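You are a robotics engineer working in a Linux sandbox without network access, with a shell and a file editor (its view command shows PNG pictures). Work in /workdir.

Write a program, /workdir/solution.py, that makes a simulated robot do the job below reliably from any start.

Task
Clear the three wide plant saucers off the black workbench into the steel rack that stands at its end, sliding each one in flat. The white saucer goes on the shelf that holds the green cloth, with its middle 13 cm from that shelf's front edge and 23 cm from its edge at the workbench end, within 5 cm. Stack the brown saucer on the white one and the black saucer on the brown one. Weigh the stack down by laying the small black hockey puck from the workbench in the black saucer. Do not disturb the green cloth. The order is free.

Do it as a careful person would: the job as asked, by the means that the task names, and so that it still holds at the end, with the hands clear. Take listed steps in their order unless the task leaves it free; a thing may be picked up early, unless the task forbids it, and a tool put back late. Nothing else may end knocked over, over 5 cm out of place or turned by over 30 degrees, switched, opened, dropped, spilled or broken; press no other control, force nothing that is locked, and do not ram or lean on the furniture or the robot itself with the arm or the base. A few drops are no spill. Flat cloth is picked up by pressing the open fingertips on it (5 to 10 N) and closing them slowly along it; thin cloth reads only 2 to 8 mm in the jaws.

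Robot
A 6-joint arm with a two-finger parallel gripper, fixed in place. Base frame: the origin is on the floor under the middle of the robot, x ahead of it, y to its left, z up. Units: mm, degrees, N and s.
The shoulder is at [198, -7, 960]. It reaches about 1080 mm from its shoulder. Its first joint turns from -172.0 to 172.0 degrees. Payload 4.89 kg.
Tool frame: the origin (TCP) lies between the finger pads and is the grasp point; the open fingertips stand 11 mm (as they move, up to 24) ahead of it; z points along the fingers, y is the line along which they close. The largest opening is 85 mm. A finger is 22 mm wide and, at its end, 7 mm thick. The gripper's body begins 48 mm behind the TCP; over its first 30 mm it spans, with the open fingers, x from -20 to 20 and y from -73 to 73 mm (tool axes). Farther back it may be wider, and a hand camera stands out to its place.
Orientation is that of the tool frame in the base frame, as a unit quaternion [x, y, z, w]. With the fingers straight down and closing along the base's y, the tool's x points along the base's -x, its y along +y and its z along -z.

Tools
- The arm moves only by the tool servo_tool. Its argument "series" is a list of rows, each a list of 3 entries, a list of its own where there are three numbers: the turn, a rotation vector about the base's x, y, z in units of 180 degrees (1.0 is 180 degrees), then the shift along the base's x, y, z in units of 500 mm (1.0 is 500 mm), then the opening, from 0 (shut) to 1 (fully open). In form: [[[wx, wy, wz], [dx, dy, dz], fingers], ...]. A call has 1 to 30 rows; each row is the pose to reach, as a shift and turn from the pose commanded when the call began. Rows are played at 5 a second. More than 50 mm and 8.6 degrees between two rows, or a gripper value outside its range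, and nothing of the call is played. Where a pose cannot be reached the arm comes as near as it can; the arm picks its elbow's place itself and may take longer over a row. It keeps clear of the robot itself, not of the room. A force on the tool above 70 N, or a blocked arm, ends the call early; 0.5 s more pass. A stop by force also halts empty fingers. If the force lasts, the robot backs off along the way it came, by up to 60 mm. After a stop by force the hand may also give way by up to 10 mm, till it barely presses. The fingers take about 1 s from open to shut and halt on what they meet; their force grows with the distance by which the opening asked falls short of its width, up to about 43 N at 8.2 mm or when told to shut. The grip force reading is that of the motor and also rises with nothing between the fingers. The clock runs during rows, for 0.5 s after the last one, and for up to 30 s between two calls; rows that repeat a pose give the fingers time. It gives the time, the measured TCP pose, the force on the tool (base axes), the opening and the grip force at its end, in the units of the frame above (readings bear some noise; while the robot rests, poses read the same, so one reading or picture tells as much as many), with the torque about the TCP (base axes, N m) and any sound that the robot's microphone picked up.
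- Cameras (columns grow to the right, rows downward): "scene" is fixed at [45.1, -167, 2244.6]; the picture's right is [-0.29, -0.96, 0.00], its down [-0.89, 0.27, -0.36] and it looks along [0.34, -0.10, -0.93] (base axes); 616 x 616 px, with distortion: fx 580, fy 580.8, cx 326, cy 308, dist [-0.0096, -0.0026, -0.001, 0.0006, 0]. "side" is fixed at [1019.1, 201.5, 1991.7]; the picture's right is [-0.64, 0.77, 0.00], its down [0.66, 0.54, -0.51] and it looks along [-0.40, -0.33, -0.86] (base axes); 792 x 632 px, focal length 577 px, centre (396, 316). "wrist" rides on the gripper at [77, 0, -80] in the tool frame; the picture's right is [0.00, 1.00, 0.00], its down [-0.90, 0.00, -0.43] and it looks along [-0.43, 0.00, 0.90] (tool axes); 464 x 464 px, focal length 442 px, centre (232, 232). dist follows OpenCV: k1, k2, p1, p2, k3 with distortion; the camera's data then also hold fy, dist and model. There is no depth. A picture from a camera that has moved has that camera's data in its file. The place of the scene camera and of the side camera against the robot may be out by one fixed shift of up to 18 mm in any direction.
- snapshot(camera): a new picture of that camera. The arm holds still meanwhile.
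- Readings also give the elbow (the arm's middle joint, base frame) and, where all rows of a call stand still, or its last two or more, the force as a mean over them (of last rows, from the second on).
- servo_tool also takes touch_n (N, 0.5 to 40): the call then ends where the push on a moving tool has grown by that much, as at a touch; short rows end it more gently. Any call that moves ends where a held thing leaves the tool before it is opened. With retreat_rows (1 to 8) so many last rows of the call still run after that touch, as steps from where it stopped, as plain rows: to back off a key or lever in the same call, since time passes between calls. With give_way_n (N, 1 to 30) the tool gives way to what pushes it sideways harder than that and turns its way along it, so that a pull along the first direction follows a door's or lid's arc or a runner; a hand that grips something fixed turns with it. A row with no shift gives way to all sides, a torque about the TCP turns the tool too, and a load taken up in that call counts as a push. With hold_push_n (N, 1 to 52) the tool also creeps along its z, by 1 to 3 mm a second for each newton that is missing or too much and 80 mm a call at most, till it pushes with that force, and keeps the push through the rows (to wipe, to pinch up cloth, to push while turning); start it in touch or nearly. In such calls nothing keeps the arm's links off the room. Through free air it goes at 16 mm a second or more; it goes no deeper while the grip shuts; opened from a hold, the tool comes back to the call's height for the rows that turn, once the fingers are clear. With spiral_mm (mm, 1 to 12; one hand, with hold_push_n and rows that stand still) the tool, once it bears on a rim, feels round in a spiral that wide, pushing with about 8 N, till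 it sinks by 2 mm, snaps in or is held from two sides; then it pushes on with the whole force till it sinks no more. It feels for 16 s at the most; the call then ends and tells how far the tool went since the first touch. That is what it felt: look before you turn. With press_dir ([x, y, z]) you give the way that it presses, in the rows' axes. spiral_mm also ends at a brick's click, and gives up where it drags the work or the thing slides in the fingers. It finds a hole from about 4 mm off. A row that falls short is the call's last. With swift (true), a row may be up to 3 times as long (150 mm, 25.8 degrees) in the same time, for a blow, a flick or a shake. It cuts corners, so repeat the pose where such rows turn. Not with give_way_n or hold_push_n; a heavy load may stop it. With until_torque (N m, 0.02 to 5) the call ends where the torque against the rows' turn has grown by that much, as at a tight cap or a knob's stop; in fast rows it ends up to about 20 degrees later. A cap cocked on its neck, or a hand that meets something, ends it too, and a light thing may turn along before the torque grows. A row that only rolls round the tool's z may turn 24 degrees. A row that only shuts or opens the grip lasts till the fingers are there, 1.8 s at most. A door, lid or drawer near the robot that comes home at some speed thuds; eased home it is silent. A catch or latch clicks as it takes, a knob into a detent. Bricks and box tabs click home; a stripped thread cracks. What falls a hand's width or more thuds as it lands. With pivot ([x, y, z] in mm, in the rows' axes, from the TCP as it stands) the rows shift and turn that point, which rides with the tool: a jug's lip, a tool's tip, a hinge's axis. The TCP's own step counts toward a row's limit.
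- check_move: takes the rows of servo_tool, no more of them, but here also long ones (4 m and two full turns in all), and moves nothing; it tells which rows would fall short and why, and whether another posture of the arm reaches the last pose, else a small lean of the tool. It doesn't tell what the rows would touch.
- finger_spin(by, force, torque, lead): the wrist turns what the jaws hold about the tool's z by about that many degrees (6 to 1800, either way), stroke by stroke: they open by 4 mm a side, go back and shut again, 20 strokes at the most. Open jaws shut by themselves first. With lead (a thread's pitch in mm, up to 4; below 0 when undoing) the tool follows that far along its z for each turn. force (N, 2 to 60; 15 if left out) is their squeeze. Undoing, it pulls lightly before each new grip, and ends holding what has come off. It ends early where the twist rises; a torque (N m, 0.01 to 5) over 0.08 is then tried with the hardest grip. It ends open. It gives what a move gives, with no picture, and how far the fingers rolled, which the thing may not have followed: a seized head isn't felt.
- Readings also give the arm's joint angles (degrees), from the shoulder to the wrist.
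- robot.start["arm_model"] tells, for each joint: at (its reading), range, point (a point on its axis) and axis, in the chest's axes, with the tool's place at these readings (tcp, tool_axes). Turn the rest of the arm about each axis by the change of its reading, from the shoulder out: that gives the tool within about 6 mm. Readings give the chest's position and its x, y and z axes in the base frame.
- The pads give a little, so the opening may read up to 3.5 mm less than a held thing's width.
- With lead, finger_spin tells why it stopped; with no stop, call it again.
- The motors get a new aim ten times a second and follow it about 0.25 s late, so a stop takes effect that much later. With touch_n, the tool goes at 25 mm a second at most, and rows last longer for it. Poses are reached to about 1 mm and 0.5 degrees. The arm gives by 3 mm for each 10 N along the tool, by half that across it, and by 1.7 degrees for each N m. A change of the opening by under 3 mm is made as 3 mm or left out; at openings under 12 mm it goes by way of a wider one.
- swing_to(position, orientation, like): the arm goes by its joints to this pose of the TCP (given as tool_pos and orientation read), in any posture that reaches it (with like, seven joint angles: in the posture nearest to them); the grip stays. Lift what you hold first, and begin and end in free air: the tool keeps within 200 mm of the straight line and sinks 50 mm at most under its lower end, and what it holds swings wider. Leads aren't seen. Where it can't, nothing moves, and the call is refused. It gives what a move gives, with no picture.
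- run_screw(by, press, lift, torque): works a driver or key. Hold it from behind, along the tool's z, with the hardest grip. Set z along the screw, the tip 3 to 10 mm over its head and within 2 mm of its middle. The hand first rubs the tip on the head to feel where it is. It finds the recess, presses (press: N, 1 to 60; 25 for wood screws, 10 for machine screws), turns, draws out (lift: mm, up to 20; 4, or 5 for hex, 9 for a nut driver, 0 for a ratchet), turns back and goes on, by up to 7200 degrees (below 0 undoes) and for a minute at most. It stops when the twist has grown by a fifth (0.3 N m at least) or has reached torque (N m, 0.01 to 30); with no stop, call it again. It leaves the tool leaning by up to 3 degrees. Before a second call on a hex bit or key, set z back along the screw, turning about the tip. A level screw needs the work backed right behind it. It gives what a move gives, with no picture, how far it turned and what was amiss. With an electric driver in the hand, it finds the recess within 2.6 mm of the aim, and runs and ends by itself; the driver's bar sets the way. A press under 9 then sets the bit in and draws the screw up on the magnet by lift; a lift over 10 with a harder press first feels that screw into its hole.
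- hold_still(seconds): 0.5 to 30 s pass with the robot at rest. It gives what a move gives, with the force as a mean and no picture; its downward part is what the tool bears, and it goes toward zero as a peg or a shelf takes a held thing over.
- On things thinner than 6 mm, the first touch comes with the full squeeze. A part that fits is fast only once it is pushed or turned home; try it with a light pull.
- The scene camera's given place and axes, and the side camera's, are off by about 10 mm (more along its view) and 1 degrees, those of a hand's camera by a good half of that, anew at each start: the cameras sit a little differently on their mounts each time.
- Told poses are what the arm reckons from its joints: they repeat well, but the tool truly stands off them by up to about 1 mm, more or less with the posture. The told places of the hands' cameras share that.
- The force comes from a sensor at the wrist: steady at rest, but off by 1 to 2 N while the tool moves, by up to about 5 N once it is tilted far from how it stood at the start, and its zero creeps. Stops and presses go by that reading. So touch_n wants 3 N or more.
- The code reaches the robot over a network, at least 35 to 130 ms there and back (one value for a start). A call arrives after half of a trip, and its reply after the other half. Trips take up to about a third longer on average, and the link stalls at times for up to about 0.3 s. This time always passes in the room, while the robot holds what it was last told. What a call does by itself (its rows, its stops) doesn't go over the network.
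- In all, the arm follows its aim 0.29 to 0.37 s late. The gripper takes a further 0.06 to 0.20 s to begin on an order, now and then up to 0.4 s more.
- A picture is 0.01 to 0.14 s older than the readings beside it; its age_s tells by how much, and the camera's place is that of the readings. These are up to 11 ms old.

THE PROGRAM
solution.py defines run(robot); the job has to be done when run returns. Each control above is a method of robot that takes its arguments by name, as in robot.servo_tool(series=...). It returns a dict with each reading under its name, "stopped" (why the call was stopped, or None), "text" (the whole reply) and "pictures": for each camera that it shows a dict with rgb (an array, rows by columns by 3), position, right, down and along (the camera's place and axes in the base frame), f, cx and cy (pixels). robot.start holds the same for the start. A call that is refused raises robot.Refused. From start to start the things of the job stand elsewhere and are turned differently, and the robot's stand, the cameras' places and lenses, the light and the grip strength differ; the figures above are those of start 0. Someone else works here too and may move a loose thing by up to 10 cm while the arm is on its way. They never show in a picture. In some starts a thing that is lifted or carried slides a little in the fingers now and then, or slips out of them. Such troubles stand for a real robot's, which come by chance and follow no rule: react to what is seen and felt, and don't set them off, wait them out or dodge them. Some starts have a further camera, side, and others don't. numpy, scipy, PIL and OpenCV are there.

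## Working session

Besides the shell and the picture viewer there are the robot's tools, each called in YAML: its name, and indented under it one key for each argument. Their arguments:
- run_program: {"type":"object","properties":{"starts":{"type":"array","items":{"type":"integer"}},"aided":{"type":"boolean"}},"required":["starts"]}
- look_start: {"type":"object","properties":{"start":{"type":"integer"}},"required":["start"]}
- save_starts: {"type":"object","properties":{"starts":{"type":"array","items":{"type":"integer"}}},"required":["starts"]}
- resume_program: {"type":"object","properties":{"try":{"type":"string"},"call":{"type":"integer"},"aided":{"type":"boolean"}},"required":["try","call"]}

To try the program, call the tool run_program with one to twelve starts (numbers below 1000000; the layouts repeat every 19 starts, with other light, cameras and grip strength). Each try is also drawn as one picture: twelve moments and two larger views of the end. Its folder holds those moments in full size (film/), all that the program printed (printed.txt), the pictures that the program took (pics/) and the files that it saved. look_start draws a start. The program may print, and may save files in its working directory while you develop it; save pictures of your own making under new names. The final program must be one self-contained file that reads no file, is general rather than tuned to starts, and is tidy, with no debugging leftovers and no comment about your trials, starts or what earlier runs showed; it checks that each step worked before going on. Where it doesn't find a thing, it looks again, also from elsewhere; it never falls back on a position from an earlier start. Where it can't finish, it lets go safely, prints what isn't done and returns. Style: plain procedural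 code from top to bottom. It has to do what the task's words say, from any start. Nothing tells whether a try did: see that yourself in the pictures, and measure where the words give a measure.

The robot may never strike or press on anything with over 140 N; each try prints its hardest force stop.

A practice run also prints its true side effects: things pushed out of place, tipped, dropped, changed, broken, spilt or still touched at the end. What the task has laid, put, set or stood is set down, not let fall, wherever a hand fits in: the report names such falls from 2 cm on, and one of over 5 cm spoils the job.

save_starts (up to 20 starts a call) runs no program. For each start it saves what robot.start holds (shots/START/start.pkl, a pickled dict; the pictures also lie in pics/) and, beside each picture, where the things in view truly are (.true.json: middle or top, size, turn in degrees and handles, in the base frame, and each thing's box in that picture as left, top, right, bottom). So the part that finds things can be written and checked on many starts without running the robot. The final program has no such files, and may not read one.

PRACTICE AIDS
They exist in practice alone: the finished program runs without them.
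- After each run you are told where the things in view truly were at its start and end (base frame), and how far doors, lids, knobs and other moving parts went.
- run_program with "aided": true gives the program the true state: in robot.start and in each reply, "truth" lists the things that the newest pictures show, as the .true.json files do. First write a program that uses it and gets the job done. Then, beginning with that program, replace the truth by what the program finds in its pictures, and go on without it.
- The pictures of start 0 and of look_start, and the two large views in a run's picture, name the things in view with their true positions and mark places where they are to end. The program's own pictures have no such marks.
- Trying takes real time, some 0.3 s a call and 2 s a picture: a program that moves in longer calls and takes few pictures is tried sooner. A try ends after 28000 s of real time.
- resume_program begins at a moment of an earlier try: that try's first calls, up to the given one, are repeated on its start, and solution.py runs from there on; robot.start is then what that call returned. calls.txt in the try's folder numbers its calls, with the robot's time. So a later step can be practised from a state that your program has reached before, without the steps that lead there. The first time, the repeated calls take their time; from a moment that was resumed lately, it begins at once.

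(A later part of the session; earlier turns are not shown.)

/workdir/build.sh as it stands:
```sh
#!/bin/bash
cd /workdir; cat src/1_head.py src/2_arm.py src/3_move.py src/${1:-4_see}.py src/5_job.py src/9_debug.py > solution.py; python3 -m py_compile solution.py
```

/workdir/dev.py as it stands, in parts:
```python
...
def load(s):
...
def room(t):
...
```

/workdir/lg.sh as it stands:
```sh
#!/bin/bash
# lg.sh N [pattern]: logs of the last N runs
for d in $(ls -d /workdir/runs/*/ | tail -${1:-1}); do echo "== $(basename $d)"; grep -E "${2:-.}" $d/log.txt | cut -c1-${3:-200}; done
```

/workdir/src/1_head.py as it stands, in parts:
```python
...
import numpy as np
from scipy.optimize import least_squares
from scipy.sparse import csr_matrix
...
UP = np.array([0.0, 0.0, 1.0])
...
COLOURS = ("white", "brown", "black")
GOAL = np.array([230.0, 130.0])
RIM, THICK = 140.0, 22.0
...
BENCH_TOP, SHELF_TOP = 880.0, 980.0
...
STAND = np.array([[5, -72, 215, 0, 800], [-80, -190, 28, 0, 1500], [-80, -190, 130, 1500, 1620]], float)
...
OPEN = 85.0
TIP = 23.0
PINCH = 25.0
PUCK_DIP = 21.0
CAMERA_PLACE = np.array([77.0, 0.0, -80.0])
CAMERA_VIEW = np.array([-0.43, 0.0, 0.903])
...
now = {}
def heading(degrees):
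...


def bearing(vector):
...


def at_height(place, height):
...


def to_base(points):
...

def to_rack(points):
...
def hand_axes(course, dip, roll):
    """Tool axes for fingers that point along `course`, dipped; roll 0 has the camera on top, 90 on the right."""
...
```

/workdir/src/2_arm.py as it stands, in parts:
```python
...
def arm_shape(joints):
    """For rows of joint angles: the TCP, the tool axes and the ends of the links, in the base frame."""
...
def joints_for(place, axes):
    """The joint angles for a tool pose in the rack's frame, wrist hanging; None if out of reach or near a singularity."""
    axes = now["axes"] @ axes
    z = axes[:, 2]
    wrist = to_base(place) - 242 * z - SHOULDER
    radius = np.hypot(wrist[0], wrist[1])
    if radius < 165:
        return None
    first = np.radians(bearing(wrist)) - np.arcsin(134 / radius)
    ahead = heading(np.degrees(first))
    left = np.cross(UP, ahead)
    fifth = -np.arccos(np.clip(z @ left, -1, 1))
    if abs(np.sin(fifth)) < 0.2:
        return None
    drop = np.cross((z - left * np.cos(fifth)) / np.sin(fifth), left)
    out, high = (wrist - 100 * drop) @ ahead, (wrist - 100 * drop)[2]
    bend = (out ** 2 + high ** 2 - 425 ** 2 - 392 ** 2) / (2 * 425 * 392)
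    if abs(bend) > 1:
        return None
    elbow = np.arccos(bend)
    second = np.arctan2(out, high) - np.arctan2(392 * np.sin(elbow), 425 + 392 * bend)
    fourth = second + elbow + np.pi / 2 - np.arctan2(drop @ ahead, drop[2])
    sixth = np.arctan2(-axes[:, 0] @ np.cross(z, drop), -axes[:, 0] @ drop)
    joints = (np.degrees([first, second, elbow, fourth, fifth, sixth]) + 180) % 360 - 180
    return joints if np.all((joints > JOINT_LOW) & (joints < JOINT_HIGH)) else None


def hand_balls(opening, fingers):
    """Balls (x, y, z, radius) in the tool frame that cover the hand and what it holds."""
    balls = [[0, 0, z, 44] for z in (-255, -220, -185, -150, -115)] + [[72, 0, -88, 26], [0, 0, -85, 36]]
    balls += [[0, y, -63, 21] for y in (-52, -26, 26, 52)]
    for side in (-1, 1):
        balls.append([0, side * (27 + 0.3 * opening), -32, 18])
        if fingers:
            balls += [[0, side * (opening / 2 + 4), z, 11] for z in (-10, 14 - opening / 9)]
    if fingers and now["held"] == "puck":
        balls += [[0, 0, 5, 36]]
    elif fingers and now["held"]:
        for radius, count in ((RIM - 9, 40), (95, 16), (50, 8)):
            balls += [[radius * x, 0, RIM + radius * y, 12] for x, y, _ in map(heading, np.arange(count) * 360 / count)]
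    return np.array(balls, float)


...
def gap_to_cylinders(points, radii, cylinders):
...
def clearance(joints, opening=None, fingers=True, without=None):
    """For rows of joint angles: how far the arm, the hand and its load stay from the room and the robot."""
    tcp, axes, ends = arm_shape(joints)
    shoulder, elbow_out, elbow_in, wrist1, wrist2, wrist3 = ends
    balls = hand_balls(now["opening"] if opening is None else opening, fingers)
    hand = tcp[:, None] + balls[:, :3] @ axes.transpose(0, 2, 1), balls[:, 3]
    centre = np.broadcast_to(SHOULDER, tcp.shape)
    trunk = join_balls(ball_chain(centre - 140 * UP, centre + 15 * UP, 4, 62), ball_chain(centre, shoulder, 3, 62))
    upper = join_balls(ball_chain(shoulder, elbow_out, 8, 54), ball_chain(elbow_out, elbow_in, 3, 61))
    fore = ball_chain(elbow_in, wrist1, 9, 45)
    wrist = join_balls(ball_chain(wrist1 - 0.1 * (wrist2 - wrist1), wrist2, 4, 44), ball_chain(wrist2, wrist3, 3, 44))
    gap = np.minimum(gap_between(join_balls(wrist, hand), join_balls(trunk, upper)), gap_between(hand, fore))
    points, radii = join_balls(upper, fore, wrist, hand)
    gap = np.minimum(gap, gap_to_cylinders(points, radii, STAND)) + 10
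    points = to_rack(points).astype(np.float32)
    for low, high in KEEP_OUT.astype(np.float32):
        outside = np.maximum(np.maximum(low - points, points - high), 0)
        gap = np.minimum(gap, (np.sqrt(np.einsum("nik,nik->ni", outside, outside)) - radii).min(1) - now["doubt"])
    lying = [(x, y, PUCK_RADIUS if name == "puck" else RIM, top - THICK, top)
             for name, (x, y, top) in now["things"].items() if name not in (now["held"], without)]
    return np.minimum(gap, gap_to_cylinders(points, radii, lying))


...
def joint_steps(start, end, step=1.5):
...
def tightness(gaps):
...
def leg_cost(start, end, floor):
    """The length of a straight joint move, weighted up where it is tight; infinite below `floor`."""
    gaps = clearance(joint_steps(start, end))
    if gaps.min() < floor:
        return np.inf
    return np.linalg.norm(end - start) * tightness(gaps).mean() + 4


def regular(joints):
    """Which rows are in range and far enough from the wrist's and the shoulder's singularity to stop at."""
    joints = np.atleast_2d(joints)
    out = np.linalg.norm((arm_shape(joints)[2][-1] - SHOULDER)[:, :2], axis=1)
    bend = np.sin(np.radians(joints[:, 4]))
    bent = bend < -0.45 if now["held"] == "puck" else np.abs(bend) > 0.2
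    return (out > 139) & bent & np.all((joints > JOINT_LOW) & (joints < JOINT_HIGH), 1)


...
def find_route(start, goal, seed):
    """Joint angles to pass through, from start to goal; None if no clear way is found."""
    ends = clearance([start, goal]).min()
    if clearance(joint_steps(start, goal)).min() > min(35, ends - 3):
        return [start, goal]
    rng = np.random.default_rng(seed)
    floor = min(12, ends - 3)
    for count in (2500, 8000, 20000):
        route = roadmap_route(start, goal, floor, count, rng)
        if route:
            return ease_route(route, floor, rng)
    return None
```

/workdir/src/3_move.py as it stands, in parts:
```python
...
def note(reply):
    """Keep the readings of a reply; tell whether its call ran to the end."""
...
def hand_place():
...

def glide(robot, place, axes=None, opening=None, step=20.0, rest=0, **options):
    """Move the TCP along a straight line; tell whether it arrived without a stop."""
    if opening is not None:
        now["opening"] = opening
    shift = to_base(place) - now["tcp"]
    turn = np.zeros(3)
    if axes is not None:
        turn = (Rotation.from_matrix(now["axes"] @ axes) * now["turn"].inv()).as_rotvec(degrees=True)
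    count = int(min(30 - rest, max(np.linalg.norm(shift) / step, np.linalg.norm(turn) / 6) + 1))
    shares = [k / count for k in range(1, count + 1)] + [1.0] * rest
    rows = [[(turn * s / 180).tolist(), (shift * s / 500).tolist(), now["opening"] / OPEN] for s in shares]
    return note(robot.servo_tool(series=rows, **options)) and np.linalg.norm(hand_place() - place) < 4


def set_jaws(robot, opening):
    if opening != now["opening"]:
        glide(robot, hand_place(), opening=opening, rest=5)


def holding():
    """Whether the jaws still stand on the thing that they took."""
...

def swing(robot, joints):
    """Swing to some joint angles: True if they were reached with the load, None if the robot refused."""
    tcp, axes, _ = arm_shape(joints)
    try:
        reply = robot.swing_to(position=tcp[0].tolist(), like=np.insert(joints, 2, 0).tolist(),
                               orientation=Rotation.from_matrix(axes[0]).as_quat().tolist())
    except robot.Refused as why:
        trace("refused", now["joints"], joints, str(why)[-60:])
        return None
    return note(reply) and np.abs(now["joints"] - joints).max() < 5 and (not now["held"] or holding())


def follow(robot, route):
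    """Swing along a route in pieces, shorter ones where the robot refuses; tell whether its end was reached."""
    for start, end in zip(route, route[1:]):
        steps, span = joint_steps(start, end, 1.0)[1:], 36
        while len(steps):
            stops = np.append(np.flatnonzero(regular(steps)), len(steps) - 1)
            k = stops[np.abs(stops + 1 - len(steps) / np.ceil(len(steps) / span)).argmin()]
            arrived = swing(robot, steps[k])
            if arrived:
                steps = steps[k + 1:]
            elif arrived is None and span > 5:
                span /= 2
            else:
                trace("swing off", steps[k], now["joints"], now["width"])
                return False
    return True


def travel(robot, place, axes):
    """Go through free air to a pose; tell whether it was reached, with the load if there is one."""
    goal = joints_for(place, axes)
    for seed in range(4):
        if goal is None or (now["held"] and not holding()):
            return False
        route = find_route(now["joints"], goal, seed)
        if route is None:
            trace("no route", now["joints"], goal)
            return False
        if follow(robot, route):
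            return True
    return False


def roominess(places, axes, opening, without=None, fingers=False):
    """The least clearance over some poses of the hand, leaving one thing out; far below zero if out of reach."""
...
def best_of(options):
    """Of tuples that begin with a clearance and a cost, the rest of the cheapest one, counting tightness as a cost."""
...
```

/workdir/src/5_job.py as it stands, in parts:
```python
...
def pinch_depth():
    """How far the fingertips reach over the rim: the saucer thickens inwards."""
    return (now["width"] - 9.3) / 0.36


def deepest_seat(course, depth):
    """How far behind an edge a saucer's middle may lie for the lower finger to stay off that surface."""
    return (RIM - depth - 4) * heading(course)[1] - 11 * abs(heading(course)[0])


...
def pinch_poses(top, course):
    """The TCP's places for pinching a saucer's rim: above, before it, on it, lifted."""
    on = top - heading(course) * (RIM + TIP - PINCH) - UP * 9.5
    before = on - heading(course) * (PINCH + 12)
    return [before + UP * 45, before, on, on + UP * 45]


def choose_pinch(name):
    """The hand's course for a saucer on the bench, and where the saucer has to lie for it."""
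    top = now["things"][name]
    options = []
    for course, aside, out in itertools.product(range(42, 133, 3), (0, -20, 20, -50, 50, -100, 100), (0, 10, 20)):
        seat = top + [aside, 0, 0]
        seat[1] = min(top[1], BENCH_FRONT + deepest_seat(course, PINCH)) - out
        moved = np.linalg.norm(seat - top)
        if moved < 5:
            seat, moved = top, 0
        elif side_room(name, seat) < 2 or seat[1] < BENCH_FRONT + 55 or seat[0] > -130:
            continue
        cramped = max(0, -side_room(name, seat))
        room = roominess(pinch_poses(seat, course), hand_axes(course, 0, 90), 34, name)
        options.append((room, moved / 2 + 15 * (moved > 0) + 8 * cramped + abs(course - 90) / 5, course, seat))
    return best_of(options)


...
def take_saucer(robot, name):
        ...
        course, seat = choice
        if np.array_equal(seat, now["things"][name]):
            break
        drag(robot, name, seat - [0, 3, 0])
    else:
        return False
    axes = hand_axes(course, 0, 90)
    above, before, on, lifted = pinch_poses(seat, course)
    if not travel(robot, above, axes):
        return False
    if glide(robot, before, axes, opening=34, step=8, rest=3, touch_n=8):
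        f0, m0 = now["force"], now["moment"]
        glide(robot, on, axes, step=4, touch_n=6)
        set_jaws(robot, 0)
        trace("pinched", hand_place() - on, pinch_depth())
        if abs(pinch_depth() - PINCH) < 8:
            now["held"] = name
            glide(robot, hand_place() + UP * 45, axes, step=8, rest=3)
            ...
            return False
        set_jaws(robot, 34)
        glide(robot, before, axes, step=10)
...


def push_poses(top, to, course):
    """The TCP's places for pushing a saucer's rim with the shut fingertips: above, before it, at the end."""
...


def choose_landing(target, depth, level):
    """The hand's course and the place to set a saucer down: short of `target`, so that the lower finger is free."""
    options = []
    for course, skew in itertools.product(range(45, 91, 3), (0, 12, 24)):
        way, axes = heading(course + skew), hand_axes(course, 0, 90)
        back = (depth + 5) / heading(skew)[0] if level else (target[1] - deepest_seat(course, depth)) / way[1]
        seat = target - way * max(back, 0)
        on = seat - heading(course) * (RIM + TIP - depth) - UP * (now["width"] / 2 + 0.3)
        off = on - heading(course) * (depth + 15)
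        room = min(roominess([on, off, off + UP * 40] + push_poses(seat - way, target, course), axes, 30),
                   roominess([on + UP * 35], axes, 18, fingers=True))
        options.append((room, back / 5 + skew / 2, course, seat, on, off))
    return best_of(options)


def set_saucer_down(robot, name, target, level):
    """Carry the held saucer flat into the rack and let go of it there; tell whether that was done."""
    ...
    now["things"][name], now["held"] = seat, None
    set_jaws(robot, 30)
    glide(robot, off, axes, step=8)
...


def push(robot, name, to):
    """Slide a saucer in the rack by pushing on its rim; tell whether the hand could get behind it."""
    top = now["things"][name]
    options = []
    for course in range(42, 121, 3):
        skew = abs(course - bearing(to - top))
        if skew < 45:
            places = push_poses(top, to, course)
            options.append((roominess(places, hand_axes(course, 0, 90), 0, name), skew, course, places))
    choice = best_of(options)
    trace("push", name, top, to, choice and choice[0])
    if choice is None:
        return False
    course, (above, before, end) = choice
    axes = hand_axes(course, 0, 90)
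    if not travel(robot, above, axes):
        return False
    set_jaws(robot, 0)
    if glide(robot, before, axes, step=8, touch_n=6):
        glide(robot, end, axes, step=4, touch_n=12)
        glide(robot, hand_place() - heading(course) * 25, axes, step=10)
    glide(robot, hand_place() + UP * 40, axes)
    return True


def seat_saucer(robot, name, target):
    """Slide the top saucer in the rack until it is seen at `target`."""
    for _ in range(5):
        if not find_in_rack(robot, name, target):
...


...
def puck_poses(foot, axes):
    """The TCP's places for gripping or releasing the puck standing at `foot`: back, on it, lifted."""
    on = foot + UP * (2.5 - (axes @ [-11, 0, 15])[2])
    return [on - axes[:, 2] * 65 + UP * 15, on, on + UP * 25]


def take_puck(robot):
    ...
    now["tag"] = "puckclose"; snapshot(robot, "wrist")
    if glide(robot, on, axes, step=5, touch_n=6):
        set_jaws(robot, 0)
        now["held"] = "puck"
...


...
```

View /workdir/a.png

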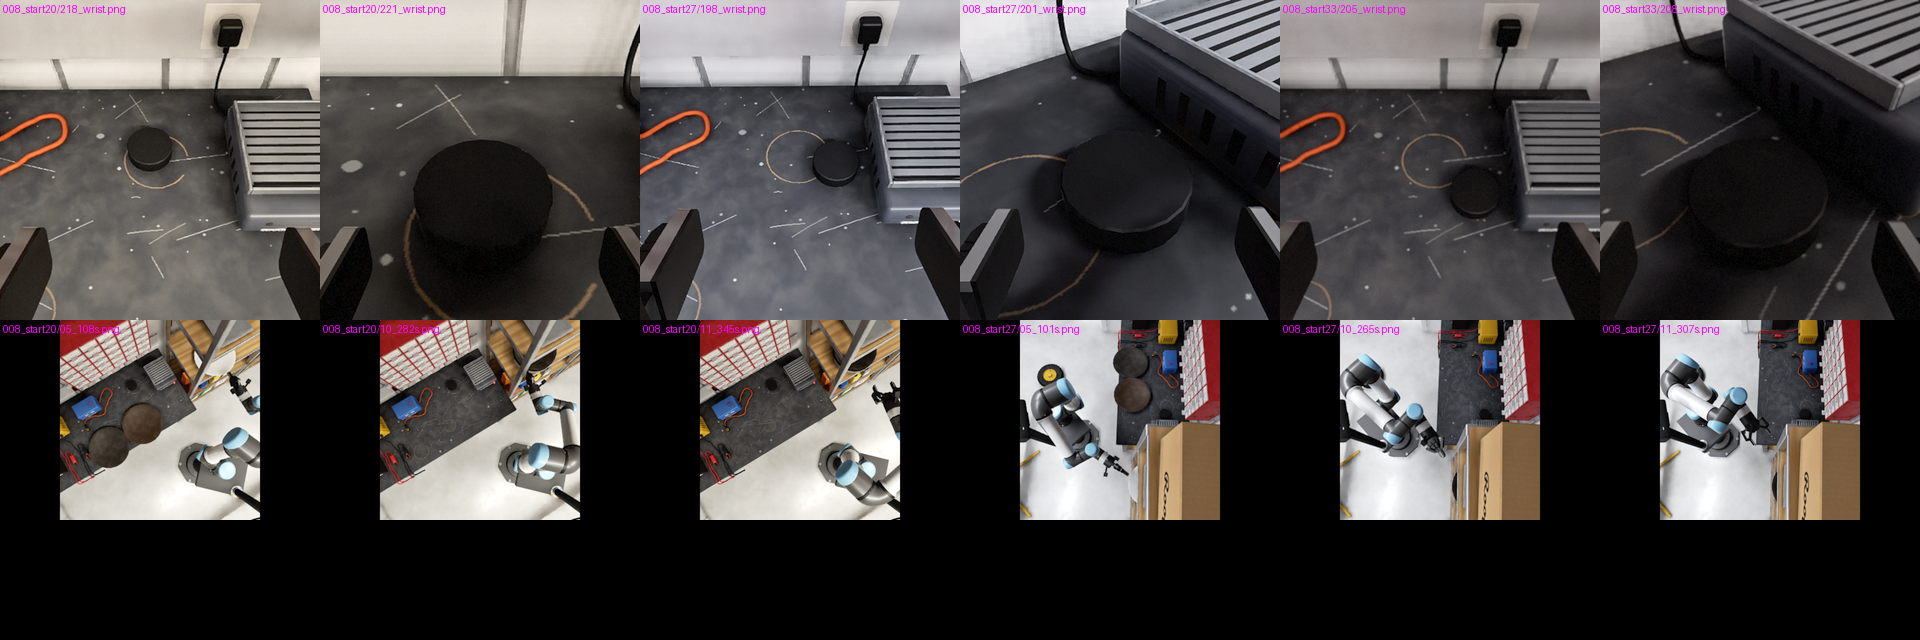

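```bash
cd /workdir && python3 - <<'E'
p='src/1_head.py'; s=open(p).read()
s=s.replace('PINCH = 25.0','PINCH = 42.0').replace('PUCK_DIP = 21.0','PUCK_DIP = 21.0\nCARRY_CEILING = 1160.0')
open(p,'w').write(s)
p='src/2_arm.py'; s=open(p).read()
s=s.replace('''            balls += [[radius * x, 0, RIM + radius * y, 12] for x, y, _ in map(heading, np.arange(count) * 360 / count)]''','''            balls += [[radius * x, 0, RIM - 12 + radius * y, 12]
                      for x, y, _ in map(heading, np.arange(count) * 360 / count)]''')
s=s.replace('((RIM - 9, 40), (95, 16), (50, 8))','((RIM - 7, 40), (95, 16), (50, 8))')
s=s.replace('''    gap = np.minimum(gap, gap_to_cylinders(points, radii, STAND)) + 10
''','''    gap = np.minimum(gap, gap_to_cylinders(points, radii, STAND)) + 10
    if now["held"]:
        gap = np.minimum(gap, CARRY_CEILING - tcp[:, 2])
''')
s=s.replace('''    return (out > 139) & bent''','''    return (out > 146) & bent''')
open(p,'w').write(s)
p='src/3_move.py'; s=open(p).read()
a=s.index('def glide('); b=s.index('def set_jaws(')
s=s[:a]+'''def play(robot, shifts, turns, **options):
    """Play rows of shifts (mm) and turns (degrees) in the base frame; tell whether they ran without a stop."""
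    rows = [[(turn / 180).tolist(), (shift / 500).tolist(), now["opening"] / OPEN] for shift, turn in zip(shifts, turns)]
    return note(robot.servo_tool(series=rows, **options))


def glide(robot, place, axes=None, opening=None, step=20.0, rest=0, **options):
    """Move the TCP along a straight line; tell whether it arrived without a stop."""
    if opening is not None:
        now["opening"] = opening
    shift = to_base(place) - now["tcp"]
    turn = np.zeros(3)
    if axes is not None:
        turn = (Rotation.from_matrix(now["axes"] @ axes) * now["turn"].inv()).as_rotvec(degrees=True)
    count = int(min(30 - rest, max(np.linalg.norm(shift) / step, np.linalg.norm(turn) / 6) + 1))
    shares = np.minimum(np.arange(1, count + rest + 1) / count, 1)[:, None]
    return play(robot, shares * shift, shares * turn, **options) and np.linalg.norm(hand_place() - place) < 4


'''+s[b:]
a=s.index('def swing('); b=s.index('def travel(')
s=s[:a]+'''def swing(robot, joints):
    """Go by the joints, as is needed across a singularity; tell whether that ran without a stop."""
    tcp, axes, _ = arm_shape(joints)
    try:
        return note(robot.swing_to(position=tcp[0].tolist(), like=np.insert(joints, 2, 0).tolist(),
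                                   orientation=Rotation.from_matrix(axes[0]).as_quat().tolist()))
    except robot.Refused as why:
        trace("refused", now["joints"], joints, str(why)[-60:])
        return False


def sweep(robot, steps):
    """Lead the tool through as many joint steps as fit in a call, slowly where it is tight.

    Gives the number of steps that were meant to be passed, and whether the call ran without a stop.
    """
    tcp, axes, _ = arm_shape(steps)
    shifts, turns = tcp - now["tcp"], Rotation.from_matrix(axes) * now["turn"].inv()
    pace = np.clip(clearance(steps) * 1.2, 15, 30 if now["held"] else 45)
    rows = np.max([np.linalg.norm(np.diff(shifts, axis=0, prepend=0), axis=1) / pace,
                   np.abs(np.diff(steps, axis=0, prepend=now["joints"][None])).sum(1) / 16,
                   (turns * Rotation.concatenate([Rotation.identity(), turns[:-1]]).inv()).magnitude() / 0.11], 0).cumsum()
    count = np.searchsorted(rows, rows[-1] / np.ceil(rows[-1] / 24) + 1e-6)
    rows = np.append(0, rows[:max(count, 1)])
    speeds = np.minimum(np.arange(1, rows[-1] + 4), 3.0)
    speeds = np.minimum(speeds, speeds[::-1]).cumsum()
    poses = np.vstack([np.zeros(6), np.hstack([shifts, turns.as_rotvec(degrees=True)])])[:len(rows)]
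    poses = interp1d(rows / rows[-1], poses, axis=0)(speeds / speeds[-1])
    return len(rows) - 1, play(robot, poses[:, :3], poses[:, 3:])


def follow(robot, route):
    """Go along a route; tell whether its end was reached, with the load if there is one."""
    for start, end in zip(route, route[1:]):
        steps = joint_steps(start, end, 1.0)[1:]
        while len(steps):
            smooth = regular(steps)
            smooth[-1] = True
            if smooth[0]:
                count, ran = sweep(robot, steps[:len(steps) if smooth.all() else smooth.argmin()])
            else:
                count = min(smooth.argmax() + 3, len(steps))
                ran = swing(robot, steps[count - 1])
            if not ran or np.abs(now["joints"] - steps[count - 1]).max() > 8 or (now["held"] and not holding()):
                trace("off route", ran, steps[count - 1], now["joints"], now["width"])
                return False
            steps = steps[count:]
    return True


'''+s[b:]
open(p,'w').write(s)
p='src/1_head.py'; s=open(p).read()
s=s.replace('from scipy.optimize','from scipy.interpolate import interp1d\nfrom scipy.optimize')
open(p,'w').write(s)
p='src/5_job.py'; s=open(p).read()
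s=s.replace('''    return (now["width"] - 9.3) / 0.36
''','''    return PINCH if now["width"] > 21 else (now["width"] - 9.3) / 0.36
''')
s=s.replace('(RIM - depth - 4) * heading','(RIM - depth - 7) * heading')
s=s.replace('- UP * 9.5','- UP * THICK / 2')
s=s.replace('back = (depth + 5) /','back = (depth + 8) /').replace('(0, 12, 24))','(0, 12, 24, 36))')
s=s.replace('opening=34','opening=38').replace('set_jaws(robot, 34)','set_jaws(robot, 38)').replace('90), 34, name','90), 38, name')
s=s.replace('''        trace("pinched", hand_place() - on, pinch_depth())
        if abs(pinch_depth() - PINCH) < 8:''','''        trace("pinched", hand_place() - on, now["width"])
        if pinch_depth() > 28:''')
s=s.replace('set_jaws(robot, 30)','set_jaws(robot, 34)').replace('axes, 30),','axes, 34),')
s=s.replace('UP * (2.5 - (axes','UP * (4 - (axes')
s=s.replace('''    if glide(robot, on, axes, step=5, touch_n=6):
        set_jaws(robot, 0)''','''    ok = glide(robot, on, axes, step=5, touch_n=6)
    trace("puck approach", ok, hand_place() - on, now["force"])
    if np.linalg.norm(hand_place() - on) < 5:
        set_jaws(robot, 0)''')
s=s.replace('''    if not travel(robot, above, axes):
        return False
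    if glide(robot, before''','''    if not travel(robot, above, axes):
        return False
    trace("above", now["joints"])
    if glide(robot, before''')
open(p,'w').write(s)
E
./build.sh 4_stub
cat > t5.py <<'E'
import time,sys
exec(''.join(open('src/'+f).read() for f in ('1_head.py','2_arm.py','3_move.py','5_job.py')))
from dev import load,room
np.set_printoptions(precision=0,suppress=True,linewidth=200)
def trace(*a): pass
def setup(s):
    d,t=load(s);R,o=room(t); now.update(axes=R,origin=o+R@[-340,-210,0],held=None,opening=85,doubt=0,things={'white':np.array((-160,-20,902.)),'brown':np.array((-445,-20,902.)),'black':np.array((-730,-40,902.))})
    pk=[x for x in t if 'puck' in x['name']][0]; now['things']['puck']=at_height(to_rack(pk['centre']),905)
    return d
def show(r):
    if r is None: return 'NO ROUTE'
    st=np.vstack([joint_steps(p,q) for p,q in zip(r,r[1:])])
    return 'legs %d gap %d zmax %d irregular %d elbow %d len %d'%(len(r)-1,clearance(st).min(),arm_shape(st)[0][:,2].max(),(~regular(st)).sum(),st[:,2].max(),len(st))
if __name__=='__main__':
  for s in map(int,sys.argv[1:]):
    setup(s); print('layout',s)
    for level,name in enumerate(COLOURS):
        now.update(held=None,opening=85)
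        c=choose_pinch(name)
        if c is None: print(' no pinch',name); continue
        course,seat=c; now['things'][name]=seat; ax=hand_axes(course,0,90); P=pinch_poses(seat,course)
        r0=roominess(P,ax,38,name); a=joints_for(P[3],ax); e=max(joints_for(p,ax)[2] for p in P)
        now.update(held=name,opening=0,width=22); target=at_height(GOAL,SHELF_TOP+THICK*(level+1))
        l=choose_landing(target,PINCH,level)
        if l is None: print(' no landing',name); continue
        t=time.time(); r=find_route(a,joints_for(l[2]+UP*35,hand_axes(l[0],0,90)),0)
        print('  ',name,course,seat[:2],'room %d elbow %d'%(r0,e),'land',l[0],l[1][:2],show(r),'%.1fs'%(time.time()-t))
        now['things'][name]=target
E
python3 t5.py 0 1 2 3 7 8 11 16
```

```text
layout 0
   white 63 [-160.  -59.] room 42 elbow 157 land 60 [197.  73.] legs 5 gap 18 zmax 1090 irregular 0 elbow 153 len 114 1.4s
   brown 90 [-445.  -44.] room 43 elbow 143 land 60 [205.  87.] legs 4 gap 24 zmax 1090 irregular 0 elbow 151 len 108 2.0s
   black 93 [-730.  -40.] room 34 elbow 98 land 60 [205.  87.] legs 5 gap 14 zmax 1109 irregular 0 elbow 147 len 135 2.4s
layout 1
   white 72 [-160.  -52.] room 44 elbow 157 land 87 [228.  90.] legs 6 gap 14 zmax 1099 irregular 0 elbow 153 len 133 1.4s
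   brown 90 [-445.  -44.] room 43 elbow 135 land 90 [230.  80.] legs 6 gap 24 zmax 1088 irregular 0 elbow 151 len 132 1.9s
   black 93 [-730.  -40.] room 38 elbow 90 land 63 [207.  85.] legs 4 gap 14 zmax 1100 irregular 0 elbow 154 len 130 2.2s
layout 2
   white 63 [-160.  -59.] room 42 elbow 158 land 63 [203.  76.] legs 5 gap 20 zmax 1079 irregular 0 elbow 154 len 99 1.6s
   brown 90 [-445.  -44.] room 43 elbow 148 land 63 [207.  85.] legs 4 gap 24 zmax 1089 irregular 0 elbow 155 len 98 1.8s
   black 93 [-730.  -40.] room 39 elbow 105 land 63 [207.  85.] legs 4 gap 14 zmax 1102 irregular 0 elbow 146 len 118 2.2s
layout 3
   white 66 [-160.  -56.] room 43 elbow 158 land 87 [228.  90.] legs 5 gap 19 zmax 1075 irregular 0 elbow 154 len 129 1.7s
   brown 90 [-445.  -44.] room 44 elbow 142 land 87 [227.  80.] legs 5 gap 24 zmax 1097 irregular 0 elbow 152 len 129 2.0s
   black 93 [-730.  -40.] room 38 elbow 98 land 60 [205.  87.] legs 5 gap 14 zmax 1102 irregular 0 elbow 141 len 127 1.9s
layout 7
   white 51 [-160.  -71.] room 37 elbow 157 land 48 [190.  60.] legs 4 gap 10 zmax 1065 irregular 0 elbow 154 len 87 1.5s
   brown 87 [-445.  -45.] room 44 elbow 156 land 57 [203.  88.] legs 3 gap 24 zmax 1069 irregular 0 elbow 154 len 102 2.1s
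   black 93 [-730.  -40.] room 39 elbow 116 land 54 [201.  90.] legs 4 gap 14 zmax 1101 irregular 0 elbow 147 len 117 1.9s
layout 8
   white 57 [-160.  -65.] room 39 elbow 158 land 60 [197.  73.] legs 4 gap 18 zmax 1065 irregular 0 elbow 154 len 98 1.5s
   brown 90 [-445.  -44.] room 43 elbow 155 land 60 [205.  87.] legs 4 gap 24 zmax 1091 irregular 0 elbow 153 len 97 1.6s
   black 90 [-730.  -40.] room 40 elbow 110 land 60 [205.  87.] legs 4 gap 15 zmax 1095 irregular 0 elbow 145 len 116 2.0s
layout 11
 no landing white
   brown 102 [-445.  -48.] room 43 elbow 142 land 48 [224.  69.] legs 4 gap 23 zmax 1124 irregular 35 elbow 144 len 140 4.2s
   black 93 [-730.  -40.] room 21 elbow 78 land 57 [203.  88.] legs 5 gap 14 zmax 1119 irregular 37 elbow 146 len 205 3.6s
layout 16
   white 60 [-160.  -62.] room 41 elbow 158 land 87 [228.  90.] legs 5 gap 23 zmax 1090 irregular 0 elbow 153 len 122 1.6s
   brown 90 [-445.  -44.] room 44 elbow 150 land 87 [227.  80.] legs 4 gap 24 zmax 1095 irregular 0 elbow 153 len 125 2.1s
   black 93 [-730.  -40.] room 39 elbow 107 land 60 [205.  87.] legs 5 gap 14 zmax 1095 irregular 0 elbow 143 len 126 1.9s
```

```bash
cd /workdir && cat > t6.py <<'E'
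exec(open('t5.py').read().split("if __name__")[0])
setup(11); name='white'; print(choose_pinch(name))
now.update(held=name,opening=0,width=22); target=at_height(GOAL,1002); depth=42
for course in range(39,70,3):
  out=[]
  for skew in (0,12,24,36,44):
    way, axes = heading(course + skew), hand_axes(course, 0, 90)
    back=(target[1] - deepest_seat(course, depth)) / way[1]
    seat = target - way * max(back, 0)
    on = seat - heading(course) * (RIM + TIP - depth) - UP * 11
    off = on - heading(course) * (depth + 15)
    out.append('%d/%d/%d/%d'%(roominess([on],axes,34),roominess([off,off+UP*40],axes,34),roominess(push_poses(seat-way,target,course),axes,34),roominess([on+UP*35],axes,18,fingers=True)))
  print(course,joints_for(on,axes),joints_for(off,axes),*out)
E
python3 t6.py
```

```text
(75, array([-160.,  -50.,  902.]))
39 [ -78.   -7.  145.   48. -108.   90.] [ -72.  -14.  150.   46. -114.   90.] 29/38/-18/-12 29/48/3/-12 29/64/-3/7 29/65/-1000/27 29/64/-1000/27
42 [ -83.   -9.  147.   47. -100.   90.] [ -80.  -18.  152.   44. -103.   90.] 31/43/-17/-12 31/59/10/-6 31/51/-1000/14 31/46/-1000/27 31/43/0/27
45 [-89. -11. 148.  47. -91.  90.] [-89. -22. 154.  42. -91.  90.] 33/47/-10/-12 33/35/-1000/1 33/29/-1000/21 33/26/-1000/27 33/25/13/27
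48 [-95. -12. 149.  46. -82.  90.] [-99. -26. 156.  40. -78.  90.] 35/19/-3/-12 35/12/-1000/10 35/9/-1000/27 35/9/-1000/27 35/9/5/27
51 [-101.  -13.  149.   46.  -73.   90.] [-110.  -30.  157.   37.  -64.   90.] 37/-4/0/-1 37/-1000/-1000/17 37/-1000/-1000/28 37/-3/2/28 37/0/-9/28
54 [-106.  -13.  150.   46.  -65.   90.] None 38/-1000/-1000/6 38/-1000/-1000/22 38/-1000/-1000/28 33/-1000/-12/28 27/-1000/-23/27
57 [-111.  -13.  149.   46.  -57.   90.] None 39/-1000/-1000/11 38/-1000/-1000/27 29/-1000/-5/28 20/-1000/-27/20 14/-1000/-34/14
60 [-116.  -12.  149.   46.  -49.   90.] [-133.  -30.  157.   37.  -32.   90.] 36/-1000/-1000/18 26/-1000/-1000/26 17/-1000/-19/17 8/-1000/-34/8 2/3/-35/2
63 [-119.  -11.  148.   47.  -43.   90.] [-138.  -27.  156.   39.  -24.   90.] 23/-1000/-1000/23 14/-1000/-11/14 5/-1000/-33/5 -3/8/-35/-3 -9/16/-35/-9
66 [-122.   -9.  147.   47.  -37.   90.] [-140.  -23.  154.   42.  -19.   90.] 11/-1000/-1000/11 1/-1000/-24/1 -7/13/-35/-7 -16/25/-35/-16 -22/33/-35/-22
69 [-125.   -7.  145.   48.  -31.   90.] [-142.  -18.  152.   44.  -14.   90.] -2/10/-11/-2 -11/22/-1000/-11 -20/33/-35/-20 -29/28/-35/-29 -34/20/-35/-34
```

```bash
cd /workdir && python3 - <<'E'
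p='src/2_arm.py'; s=open(p).read()
s=s.replace('''    gaps = clearance(joint_steps(start, end))
    if gaps.min() < floor:
        return np.inf
    return np.linalg.norm(end - start) * tightness(gaps).mean() + 4''','''    steps = joint_steps(start, end)
    gaps = clearance(steps)
    if gaps.min() < floor:
        return np.inf
    return np.linalg.norm(end - start) * np.mean(tightness(gaps) + (30 if now["held"] else 3) * ~regular(steps)) + 4''')
s=s.replace('"""The length of a straight joint move, weighted up where it is tight; infinite below `floor`."""','"""The length of a straight joint move, weighted up where it is tight or singular; infinite below `floor`."""')
s=s.replace('''    if clearance(joint_steps(start, goal)).min() > min(35, ends - 3):''','''    steps = joint_steps(start, goal)
    if regular(steps).all() and clearance(steps).min() > min(35, ends - 3):''')
s=s.replace('    if radius < 165:','    if radius < 155:')
open(p,'w').write(s)
p='src/5_job.py'; s=open(p).read()
a=s.index('def push_poses('); b=s.index('def set_saucer_down(')
s=s[:a]+'''def choose_landing(target, depth, level):
    """The hand's course and the place to set a saucer down: short of `target`, so that the lower finger is free."""
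    options = []
    for course, skew in itertools.product(range(42, 91, 3), (0, 12, 24, 36)):
        way, axes = heading(course + skew), hand_axes(course, 0, 90)
        back = (depth + 8) / heading(skew)[0] if level else (target[1] - deepest_seat(course, depth)) / way[1]
        seat = target - way * max(back, 0)
        on = seat - heading(course) * (RIM + TIP - depth) - UP * (now["width"] / 2 + 0.3)
        off = on - heading(course) * (depth + 10)
        room = min(roominess([on, off, off + UP * 40], axes, 34), roominess([on + UP * 35], axes, 18, fingers=True))
        options.append((room, back / 5 + abs(course + skew - 75) / 5, course, seat, on, off))
    return best_of(options)


'''+s[b:]
a=s.index('def push('); b=s.index('def seat_saucer(')
s=s[:a]+'''def push(robot, name, to):
    """Slide a saucer in the rack by pushing the shut fingertips on its rim; tell whether they could get behind it."""
    top = now["things"][name]
    way = heading(bearing(to - top))
    options = []
    for course, dip in itertools.product(range(39, 121, 3), (0, 15, 30)):
        skew, axes = abs(course - bearing(way)), hand_axes(course, dip, 90)
        corner = 11 * np.clip(way @ axes[:, 0] * 12, -1, 1)
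        tip = -way * RIM - UP * 3 - axes @ [corner, 0, TIP]
        places = [top + tip - way * 14 + UP * 40, top + tip - way * 14, to + tip - way * 3]
        if skew < 40:
            options.append((roominess(places, axes, 0, name), skew / 2 + abs(dip - 15) / 5, axes, places))
    choice = best_of(options)
    trace("push", name, top, to, choice and choice[0][:, 2])
    if choice is None:
        return False
    axes, (above, before, end) = choice
    if not travel(robot, above, axes):
        return False
    set_jaws(robot, 0)
    if glide(robot, before, axes, step=8, touch_n=6):
        glide(robot, end, axes, step=4, touch_n=12)
        glide(robot, hand_place() - way * 20, axes, step=10)
    glide(robot, hand_place() + UP * 40, axes)
    return True


'''+s[b:]
open(p,'w').write(s)
E
./build.sh 4_stub; python3 t5.py 0 7 11
```

```text
layout 0
   white 63 [-160.  -59.] room 42 elbow 157 land 57 [221.  70.] legs 5 gap 20 zmax 1085 irregular 0 elbow 153 len 110 1.7s
   brown 90 [-445.  -44.] room 43 elbow 143 land 60 [214.  81.] legs 4 gap 24 zmax 1091 irregular 0 elbow 151 len 109 1.9s
   black 93 [-730.  -40.] room 34 elbow 98 land 51 [216.  77.] legs 4 gap 14 zmax 1092 irregular 0 elbow 154 len 121 2.5s
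layout 7
   white 51 [-160.  -71.] room 37 elbow 157 land 48 [207.  60.] legs 5 gap 24 zmax 1060 irregular 0 elbow 155 len 82 1.5s
   brown 87 [-445.  -45.] room 44 elbow 156 land 51 [216.  77.] legs 3 gap 24 zmax 1076 irregular 0 elbow 154 len 97 1.9s
   black 93 [-730.  -40.] room 39 elbow 116 land 51 [216.  77.] legs 4 gap 14 zmax 1094 irregular 0 elbow 148 len 113 1.9s
layout 11
   white 75 [-160.  -50.] room 28 elbow 160 land 45 [218.  57.] legs 7 gap 14 zmax 1129 irregular 33 elbow 158 len 160 2.4s
   brown 102 [-445.  -48.] room 43 elbow 142 land 51 [216.  77.] legs 6 gap 23 zmax 1121 irregular 34 elbow 144 len 193 6.0s
   black 93 [-730.  -40.] room 21 elbow 78 land 51 [216.  77.] legs 5 gap 14 zmax 1123 irregular 34 elbow 143 len 186 6.2s
```

run_program:
  starts: [27,30,33]
  aided: true

```text
start 27: the program ran to its end; ended at 369 s after 146 calls; force stops 0; side effects: none; picture: runs/009_start27/film.png
truly, at the start (base frame, mm): plant saucer middle [382.0, -467.0, 891.0], turned 45.0 degrees; car care rack third shelf top [191.0, -983.0, 980.0], turned -135.0 degrees; plant saucer middle [583.0, -265.0, 891.0], turned 45.0 degrees; plant saucer middle [771.0, -50.0, 891.0], turned 45.0 degrees; hockey puck middle [654.0, -550.0, 893.0], turned 123.0 degrees; glass cloth middle [84.0, -1071.0, 983.0], its own corners [[81.0, -1206.0, 983.0], [216.0, -1079.0, 984.0], [89.0, -943.0, 983.0], [-46.0, -1070.0, 983.0]], 100% lying open
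truly, at the end (base frame, mm): plant saucer middle [215.0, -847.0, 991.0], turned 47.0 degrees; car care rack third shelf top [191.0, -983.0, 980.0], turned -135.0 degrees; plant saucer middle [215.0, -845.0, 1013.0], turned 7.0 degrees; plant saucer middle [216.0, -845.0, 1035.0], turned 6.0 degrees; hockey puck middle [216.0, -845.0, 1059.0], turned 164.0 degrees; glass cloth middle [84.0, -1071.0, 983.0], its own corners [[81.0, -1206.0, 983.0], [216.0, -1079.0, 984.0], [89.0, -943.0, 983.0], [-46.0, -1070.0, 983.0]], 100% lying open; car towel middle [283.0, -875.0, 1371.0], its own corners [[332.0, -1062.0, 1363.0], [338.0, -1059.0, 1369.0], [344.0, -1054.0, 1376.0], [322.0, -1051.0, 1380.0]], 26% lying open
truly, parts that move: spent cells drawer slides from 0 (shut) to 105 (open) mm: 0 at the start, 0 to 0 on the way, 0 at the end; blue terminals drawer slides from 0 (shut) to 105 (open) mm: 0 at the start, 0 to 0 on the way, 0 at the end; glove dryer switch turns from 0 (shut) to 50 (open) degrees: -0 at the start, -0 to -0 on the way, -0 at the end; inflator switch turns from 0 (shut) to 50 (open) degrees: -0 at the start, -0 to -0 on the way, -0 at the end; battery charger switch turns from 0 (shut) to 50 (open) degrees: -0 at the start, -0 to -0 on the way, -0 at the end; tube patches drawer slides from 0 (shut) to 105 (open) mm: 0 at the start, 0 to 0 on the way, 0 at the end; cable ends drawer slides from 0 (shut) to 105 (open) mm: 0 at the start, 0 to 0 on the way, 0 at the end; staples drawer slides from 0 (shut) to 105 (open) mm: 0 at the start, 0 to 0 on the way, 0 at the end

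start 30: the program ran to its end; ended at 68 s after 36 calls; force stops 0; side effects: none; picture: runs/009_start30/film.png
truly, at the start (base frame, mm): plant saucer middle [417.0, -219.0, 891.0], turned 45.0 degrees; car care rack third shelf top [226.0, -735.0, 980.0], turned -135.0 degrees; plant saucer middle [619.0, -18.0, 891.0], turned 45.0 degrees; plant saucer middle [806.0, 198.0, 891.0], turned 45.0 degrees; hockey puck middle [770.0, -322.0, 893.0], turned 151.0 degrees; glass cloth middle [120.0, -824.0, 983.0], its own corners [[116.0, -959.0, 983.0], [251.0, -832.0, 984.0], [125.0, -696.0, 983.0], [-10.0, -822.0, 983.0]], 100% lying open
truly, at the end (base frame, mm): plant saucer middle [394.0, -195.0, 891.0], turned 45.0 degrees; car care rack third shelf top [226.0, -735.0, 980.0], turned -135.0 degrees; plant saucer middle [619.0, -18.0, 891.0], turned 45.0 degrees; plant saucer middle [806.0, 198.0, 891.0], turned 45.0 degrees; hockey puck middle [770.0, -322.0, 893.0], turned 151.0 degrees; glass cloth middle [120.0, -824.0, 983.0], its own corners [[116.0, -959.0, 983.0], [251.0, -832.0, 984.0], [125.0, -696.0, 983.0], [-10.0, -822.0, 983.0]], 100% lying open; glove dryer switch middle [469.0, -363.0, 916.0], turned to -0.0 degrees (shut 0.0, open 50.0)
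truly, parts that move: ground screws drawer slides from 0 (shut) to 105 (open) mm: 0 at the start, 0 to 0 on the way, 0 at the end; cable clips drawer slides from 0 (shut) to 105 (open) mm: 0 at the start, 0 to 0 on the way, 0 at the end; spark plugs drawer slides from 0 (shut) to 105 (open) mm: 0 at the start, 0 to 0 on the way, 0 at the end; diodes drawer slides from 0 (shut) to 105 (open) mm: 0 at the start, 0 to 0 on the way, 0 at the end; grey wire nuts drawer slides from 0 (shut) to 105 (open) mm: -0 at the start, -0 to -0 on the way, -0 at the end; staples drawer slides from 0 (shut) to 105 (open) mm: 0 at the start, 0 to 0 on the way, 0 at the end; yellow terminals drawer slides from 0 (shut) to 105 (open) mm: 0 at the start, 0 to 0 on the way, 0 at the end; test clips drawer slides from 0 (shut) to 105 (open) mm: 0 at the start, 0 to 0 on the way, 0 at the end

start 33: the program ran to its end; ended at 367 s after 142 calls; force stops 0; side effects: none; picture: runs/009_start33/film.png
truly, at the start (base frame, mm): plant saucer middle [417.0, -431.0, 891.0], turned 45.0 degrees; car care rack third shelf top [226.0, -948.0, 980.0], turned -135.0 degrees; plant saucer middle [619.0, -230.0, 891.0], turned 45.0 degrees; plant saucer middle [806.0, -14.0, 891.0], turned 45.0 degrees; hockey puck middle [657.0, -483.0, 893.0], turned -120.0 degrees; glass cloth middle [120.0, -1036.0, 983.0], its own corners [[116.0, -1171.0, 983.0], [251.0, -1044.0, 984.0], [125.0, -908.0, 983.0], [-10.0, -1034.0, 983.0]], 100% lying open
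truly, at the end (base frame, mm): plant saucer middle [248.0, -811.0, 991.0], turned 38.0 degrees; car care rack third shelf top [226.0, -948.0, 980.0], turned -135.0 degrees; plant saucer middle [249.0, -810.0, 1013.0], turned 17.0 degrees; plant saucer middle [250.0, -810.0, 1035.0], turned 14.0 degrees; hockey puck middle [252.0, -810.0, 1059.0], turned -72.0 degrees; glass cloth middle [120.0, -1036.0, 983.0], its own corners [[116.0, -1171.0, 983.0], [251.0, -1044.0, 984.0], [125.0, -908.0, 983.0], [-10.0, -1034.0, 983.0]], 100% lying open; car towel middle [318.0, -840.0, 1371.0], its own corners [[367.0, -1027.0, 1363.0], [373.0, -1024.0, 1369.0], [379.0, -1018.0, 1376.0], [358.0, -1015.0, 1380.0]], 26% lying open
truly, parts that move: yellow terminals drawer slides from 0 (shut) to 105 (open) mm: 0 at the start, 0 to 0 on the way, 0 at the end; spark plugs drawer slides from 0 (shut) to 105 (open) mm: 0 at the start, 0 to 0 on the way, 0 at the end; blue terminals drawer slides from 0 (shut) to 105 (open) mm: 0 at the start, 0 to 0 on the way, 0 at the end; spent cells drawer slides from 0 (shut) to 105 (open) mm: 0 at the start, 0 to 0 on the way, 0 at the end; fifteen amp fuses drawer slides from 0 (shut) to 105 (open) mm: 0 at the start, 0 to 0 on the way, 0 at the end; diodes drawer slides from 0 (shut) to 105 (open) mm: 0 at the start, 0 to 0 on the way, 0 at the end; ten amp fuses drawer slides from 0 (shut) to 105 (open) mm: 0 at the start, 0 to 0 on the way, 0 at the end; relays drawer slides from 0 (shut) to 105 (open) mm: 0 at the start, 0 to 0 on the way, 0 at the end
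```

```bash
cd /workdir; ./lg.sh 3 'NO LOOK|refused|off route|no route|STUCK|FAILED|END|pinched|above|landed|#tilt|#in hand|#stopped|#moved|puck' 170 | head -120
```

```text
== 009_start27
20 45s   #moved white servo_tool [-159.9  -19.8  902. ] -> [-160.6  -67.2  902. ] tilt 0 hand [-161.6  -97.8  926.5]
26 61s above [ -48.4   -4.   156.4   62.1 -119.3   89.8]
29 70s pinched [-0.1  0.2  0.9] 22.1
32 76s off route True [ -69.7   -9.5  147.    47.5 -143.4   90. ] [ -49.7   -8.7  155.9   57.2 -122.2   90. ] 22.1
38 91s landed [ 0.6 -0.   1.6] 42.0
50 122s   #moved white servo_tool [ 221.2   71.4 1002. ] -> [ 226.9  129.4 1002. ] tilt 0 hand [ 199.3  -35.5 1004.8]
62 146s   #moved brown servo_tool [-444.9  -20.5  902. ] -> [-444.2  -46.7  902. ] tilt 0 hand [-446.5  -77.2  926.7]
68 162s above [ -25.7   -1.6  154.3   62.6 -109.4   90.1]
71 170s pinched [-0.3 -0.1  0.8] 22.1
78 189s landed [ 0.1 -0.   1.6] 42.0
90 221s   #moved brown servo_tool [ 215.5   75.6 1024. ] -> [ 225.4  128.  1024. ] tilt 0 hand [ 188.   -34.1 1027. ]
99 243s above [  14.2   28.8  110.5   49.6 -148.7   89.9]
102 252s pinched [-0.4  0.3  1. ] 22.1
105 266s   #in hand black servo_tool [ -0.6   1.5 120.6] -> [ -4.8   2.  121.1] at [ 225.4 -221.3 1109. ] tilt 1 w 22.1 None
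108 272s landed [-0.3  0.4  1.6] 42.0
120 303s   #moved black servo_tool [ 206.4   79.2 1046. ] -> [ 225.4  130.8 1046. ] tilt 0 hand [ 165.5  -27.9 1048.3]
130 322s puck approach True [-0.3  0.4  0.7] [-1.  -0.2  0.7]
131 325s puck width 68.0
132 326s puck landing 35.1
141 357s puck landed [ 0.3 -0.6  2.4] 66.3
146 368s END {'white': [227, 131, 1002], 'brown': [225, 129, 1024], 'black': [225, 130, 1046], 'puck': [225, 130, 1072]} cpu 20.0
== 009_start30
18 41s   #moved white servo_tool [-159.9  -19.8  902. ] -> [-161.3  -50.9  902. ] tilt 0 hand [-161.7  -82.   925.6]
25 58s off route True [  12.9   -2.7  155.5   62.8 -162.9   90. ] [  19.1   -4.   154.6   57.1 -151.2   89.8] 84.6
26 59s off route True [  12.9   -2.7  155.5   62.8 -162.9   90. ] [  19.1   -4.   154.6   57.2 -151.2   89.8] 84.6
27 60s off route True [  12.9   -2.7  155.5   62.8 -162.9   90. ] [  19.1   -4.   154.6   57.2 -151.2   89.8] 84.6
28 61s off route True [  12.9   -2.7  155.5   62.8 -162.9   90. ] [  19.1   -4.   154.6   57.2 -151.2   89.8] 84.6
28 61s NO LOOK
29 62s off route True [  12.9   -2.7  155.5   62.8 -162.9   90. ] [  19.1   -4.   154.6   57.2 -151.2   89.8] 84.6
30 62s off route True [  12.9   -2.7  155.5   62.8 -162.9   90. ] [  19.1   -4.   154.6   57.2 -151.2   89.8] 84.6
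31 63s off route True [  12.9   -2.7  155.5   62.8 -162.9   90. ] [  19.1   -4.   154.6   57.2 -151.2   89.8] 84.6
32 64s off route True [  12.9   -2.7  155.5   62.8 -162.9   90. ] [  19.1   -4.   154.6   57.2 -151.2   89.8] 84.6
32 64s NO LOOK
33 65s off route True [  12.9   -2.7  155.5   62.8 -162.9   90. ] [  19.1   -4.   154.6   57.2 -151.2   89.8] 84.6
34 66s off route True [  12.9   -2.7  155.5   62.8 -162.9   90. ] [  19.1   -4.   154.6   57.2 -151.2   89.8] 84.6
35 67s off route True [  12.9   -2.7  155.5   62.8 -162.9   90. ] [  19.1   -4.   154.6   57.2 -151.2   89.8] 84.6
36 68s off route True [  12.9   -2.7  155.5   62.8 -162.9   90. ] [  19.1   -4.   154.6   57.2 -151.2   89.8] 84.6
36 68s FAILED white
36 68s END {'white': [-161, -53, 902], 'brown': [-445, -19, 902], 'black': [-730, -40, 902], 'puck': [-337, 303, 906]} cpu 2.1
== 009_start33
20 46s   #moved white servo_tool [-160.6  -20.5  902. ] -> [-159.2  -60.1  902. ] tilt 0 hand [-162.1  -91.3  925.3]
26 62s above [ -44.2   -4.2  157.3   63.4 -117.6   89.6]
29 71s pinched [-0.4  0.   0.2] 21.8
37 92s landed [ 0.5 -0.1 -0.2] 42.0
47 119s   #moved white servo_tool [ 212.    73.5 1002. ] -> [ 229.   130.1 1002. ] tilt 0 hand [ 181.   -31.3 1005.4]
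48 120s   #moved white servo_tool [ 229.   130.1 1002. ] -> [ 226.9  126.6 1002. ] tilt 0 hand [ 175.5  -49.4 1004.4]
59 144s   #moved brown servo_tool [-445.6  -19.8  902. ] -> [-446.3  -46.   902. ] tilt 0 hand [-447.5  -75.7  925.1]
65 160s above [ -11.9    5.6  146.8   62.4 -123.2   90.1]
68 169s pinched [-0.  -0.3 -0.2] 21.8
70 177s   #in hand brown servo_tool [  0.6   0.2 120.8] -> [  4.9   0.8 120.9] at [ -82.1 -190.9  981. ] tilt 0 w 21.8 None
75 189s landed [ 0.2  0.4 -0.2] 42.0
87 222s   #moved brown servo_tool [ 218.4   75.6 1024. ] -> [ 225.4  128.  1024. ] tilt 0 hand [ 195.2  -38.1 1027.2]
96 245s above [  16.    31.9  105.2   47.8 -147.9   89.5]
99 254s pinched [ 0.2 -0.3 -0.3] 21.8
106 277s landed [ 0.6  0.8 -0.1] 42.0
119 311s   #moved black servo_tool [ 213.4   80.6 1046. ] -> [ 226.2  130.1 1046. ] tilt 0 hand [ 183.2  -34.9 1049.1]
129 331s puck approach True [-0.5  0.1  0.2] [-0.5 -2.5  0.4]
130 333s puck width 68.6
131 335s puck landing 35.1
137 354s puck landed [-0.4 -0.1  2.3] 67.5
142 366s END {'white': [228, 129, 1002], 'brown': [226, 129, 1024], 'black': [225, 129, 1046], 'puck': [224, 131, 1072]} cpu 17.4
```

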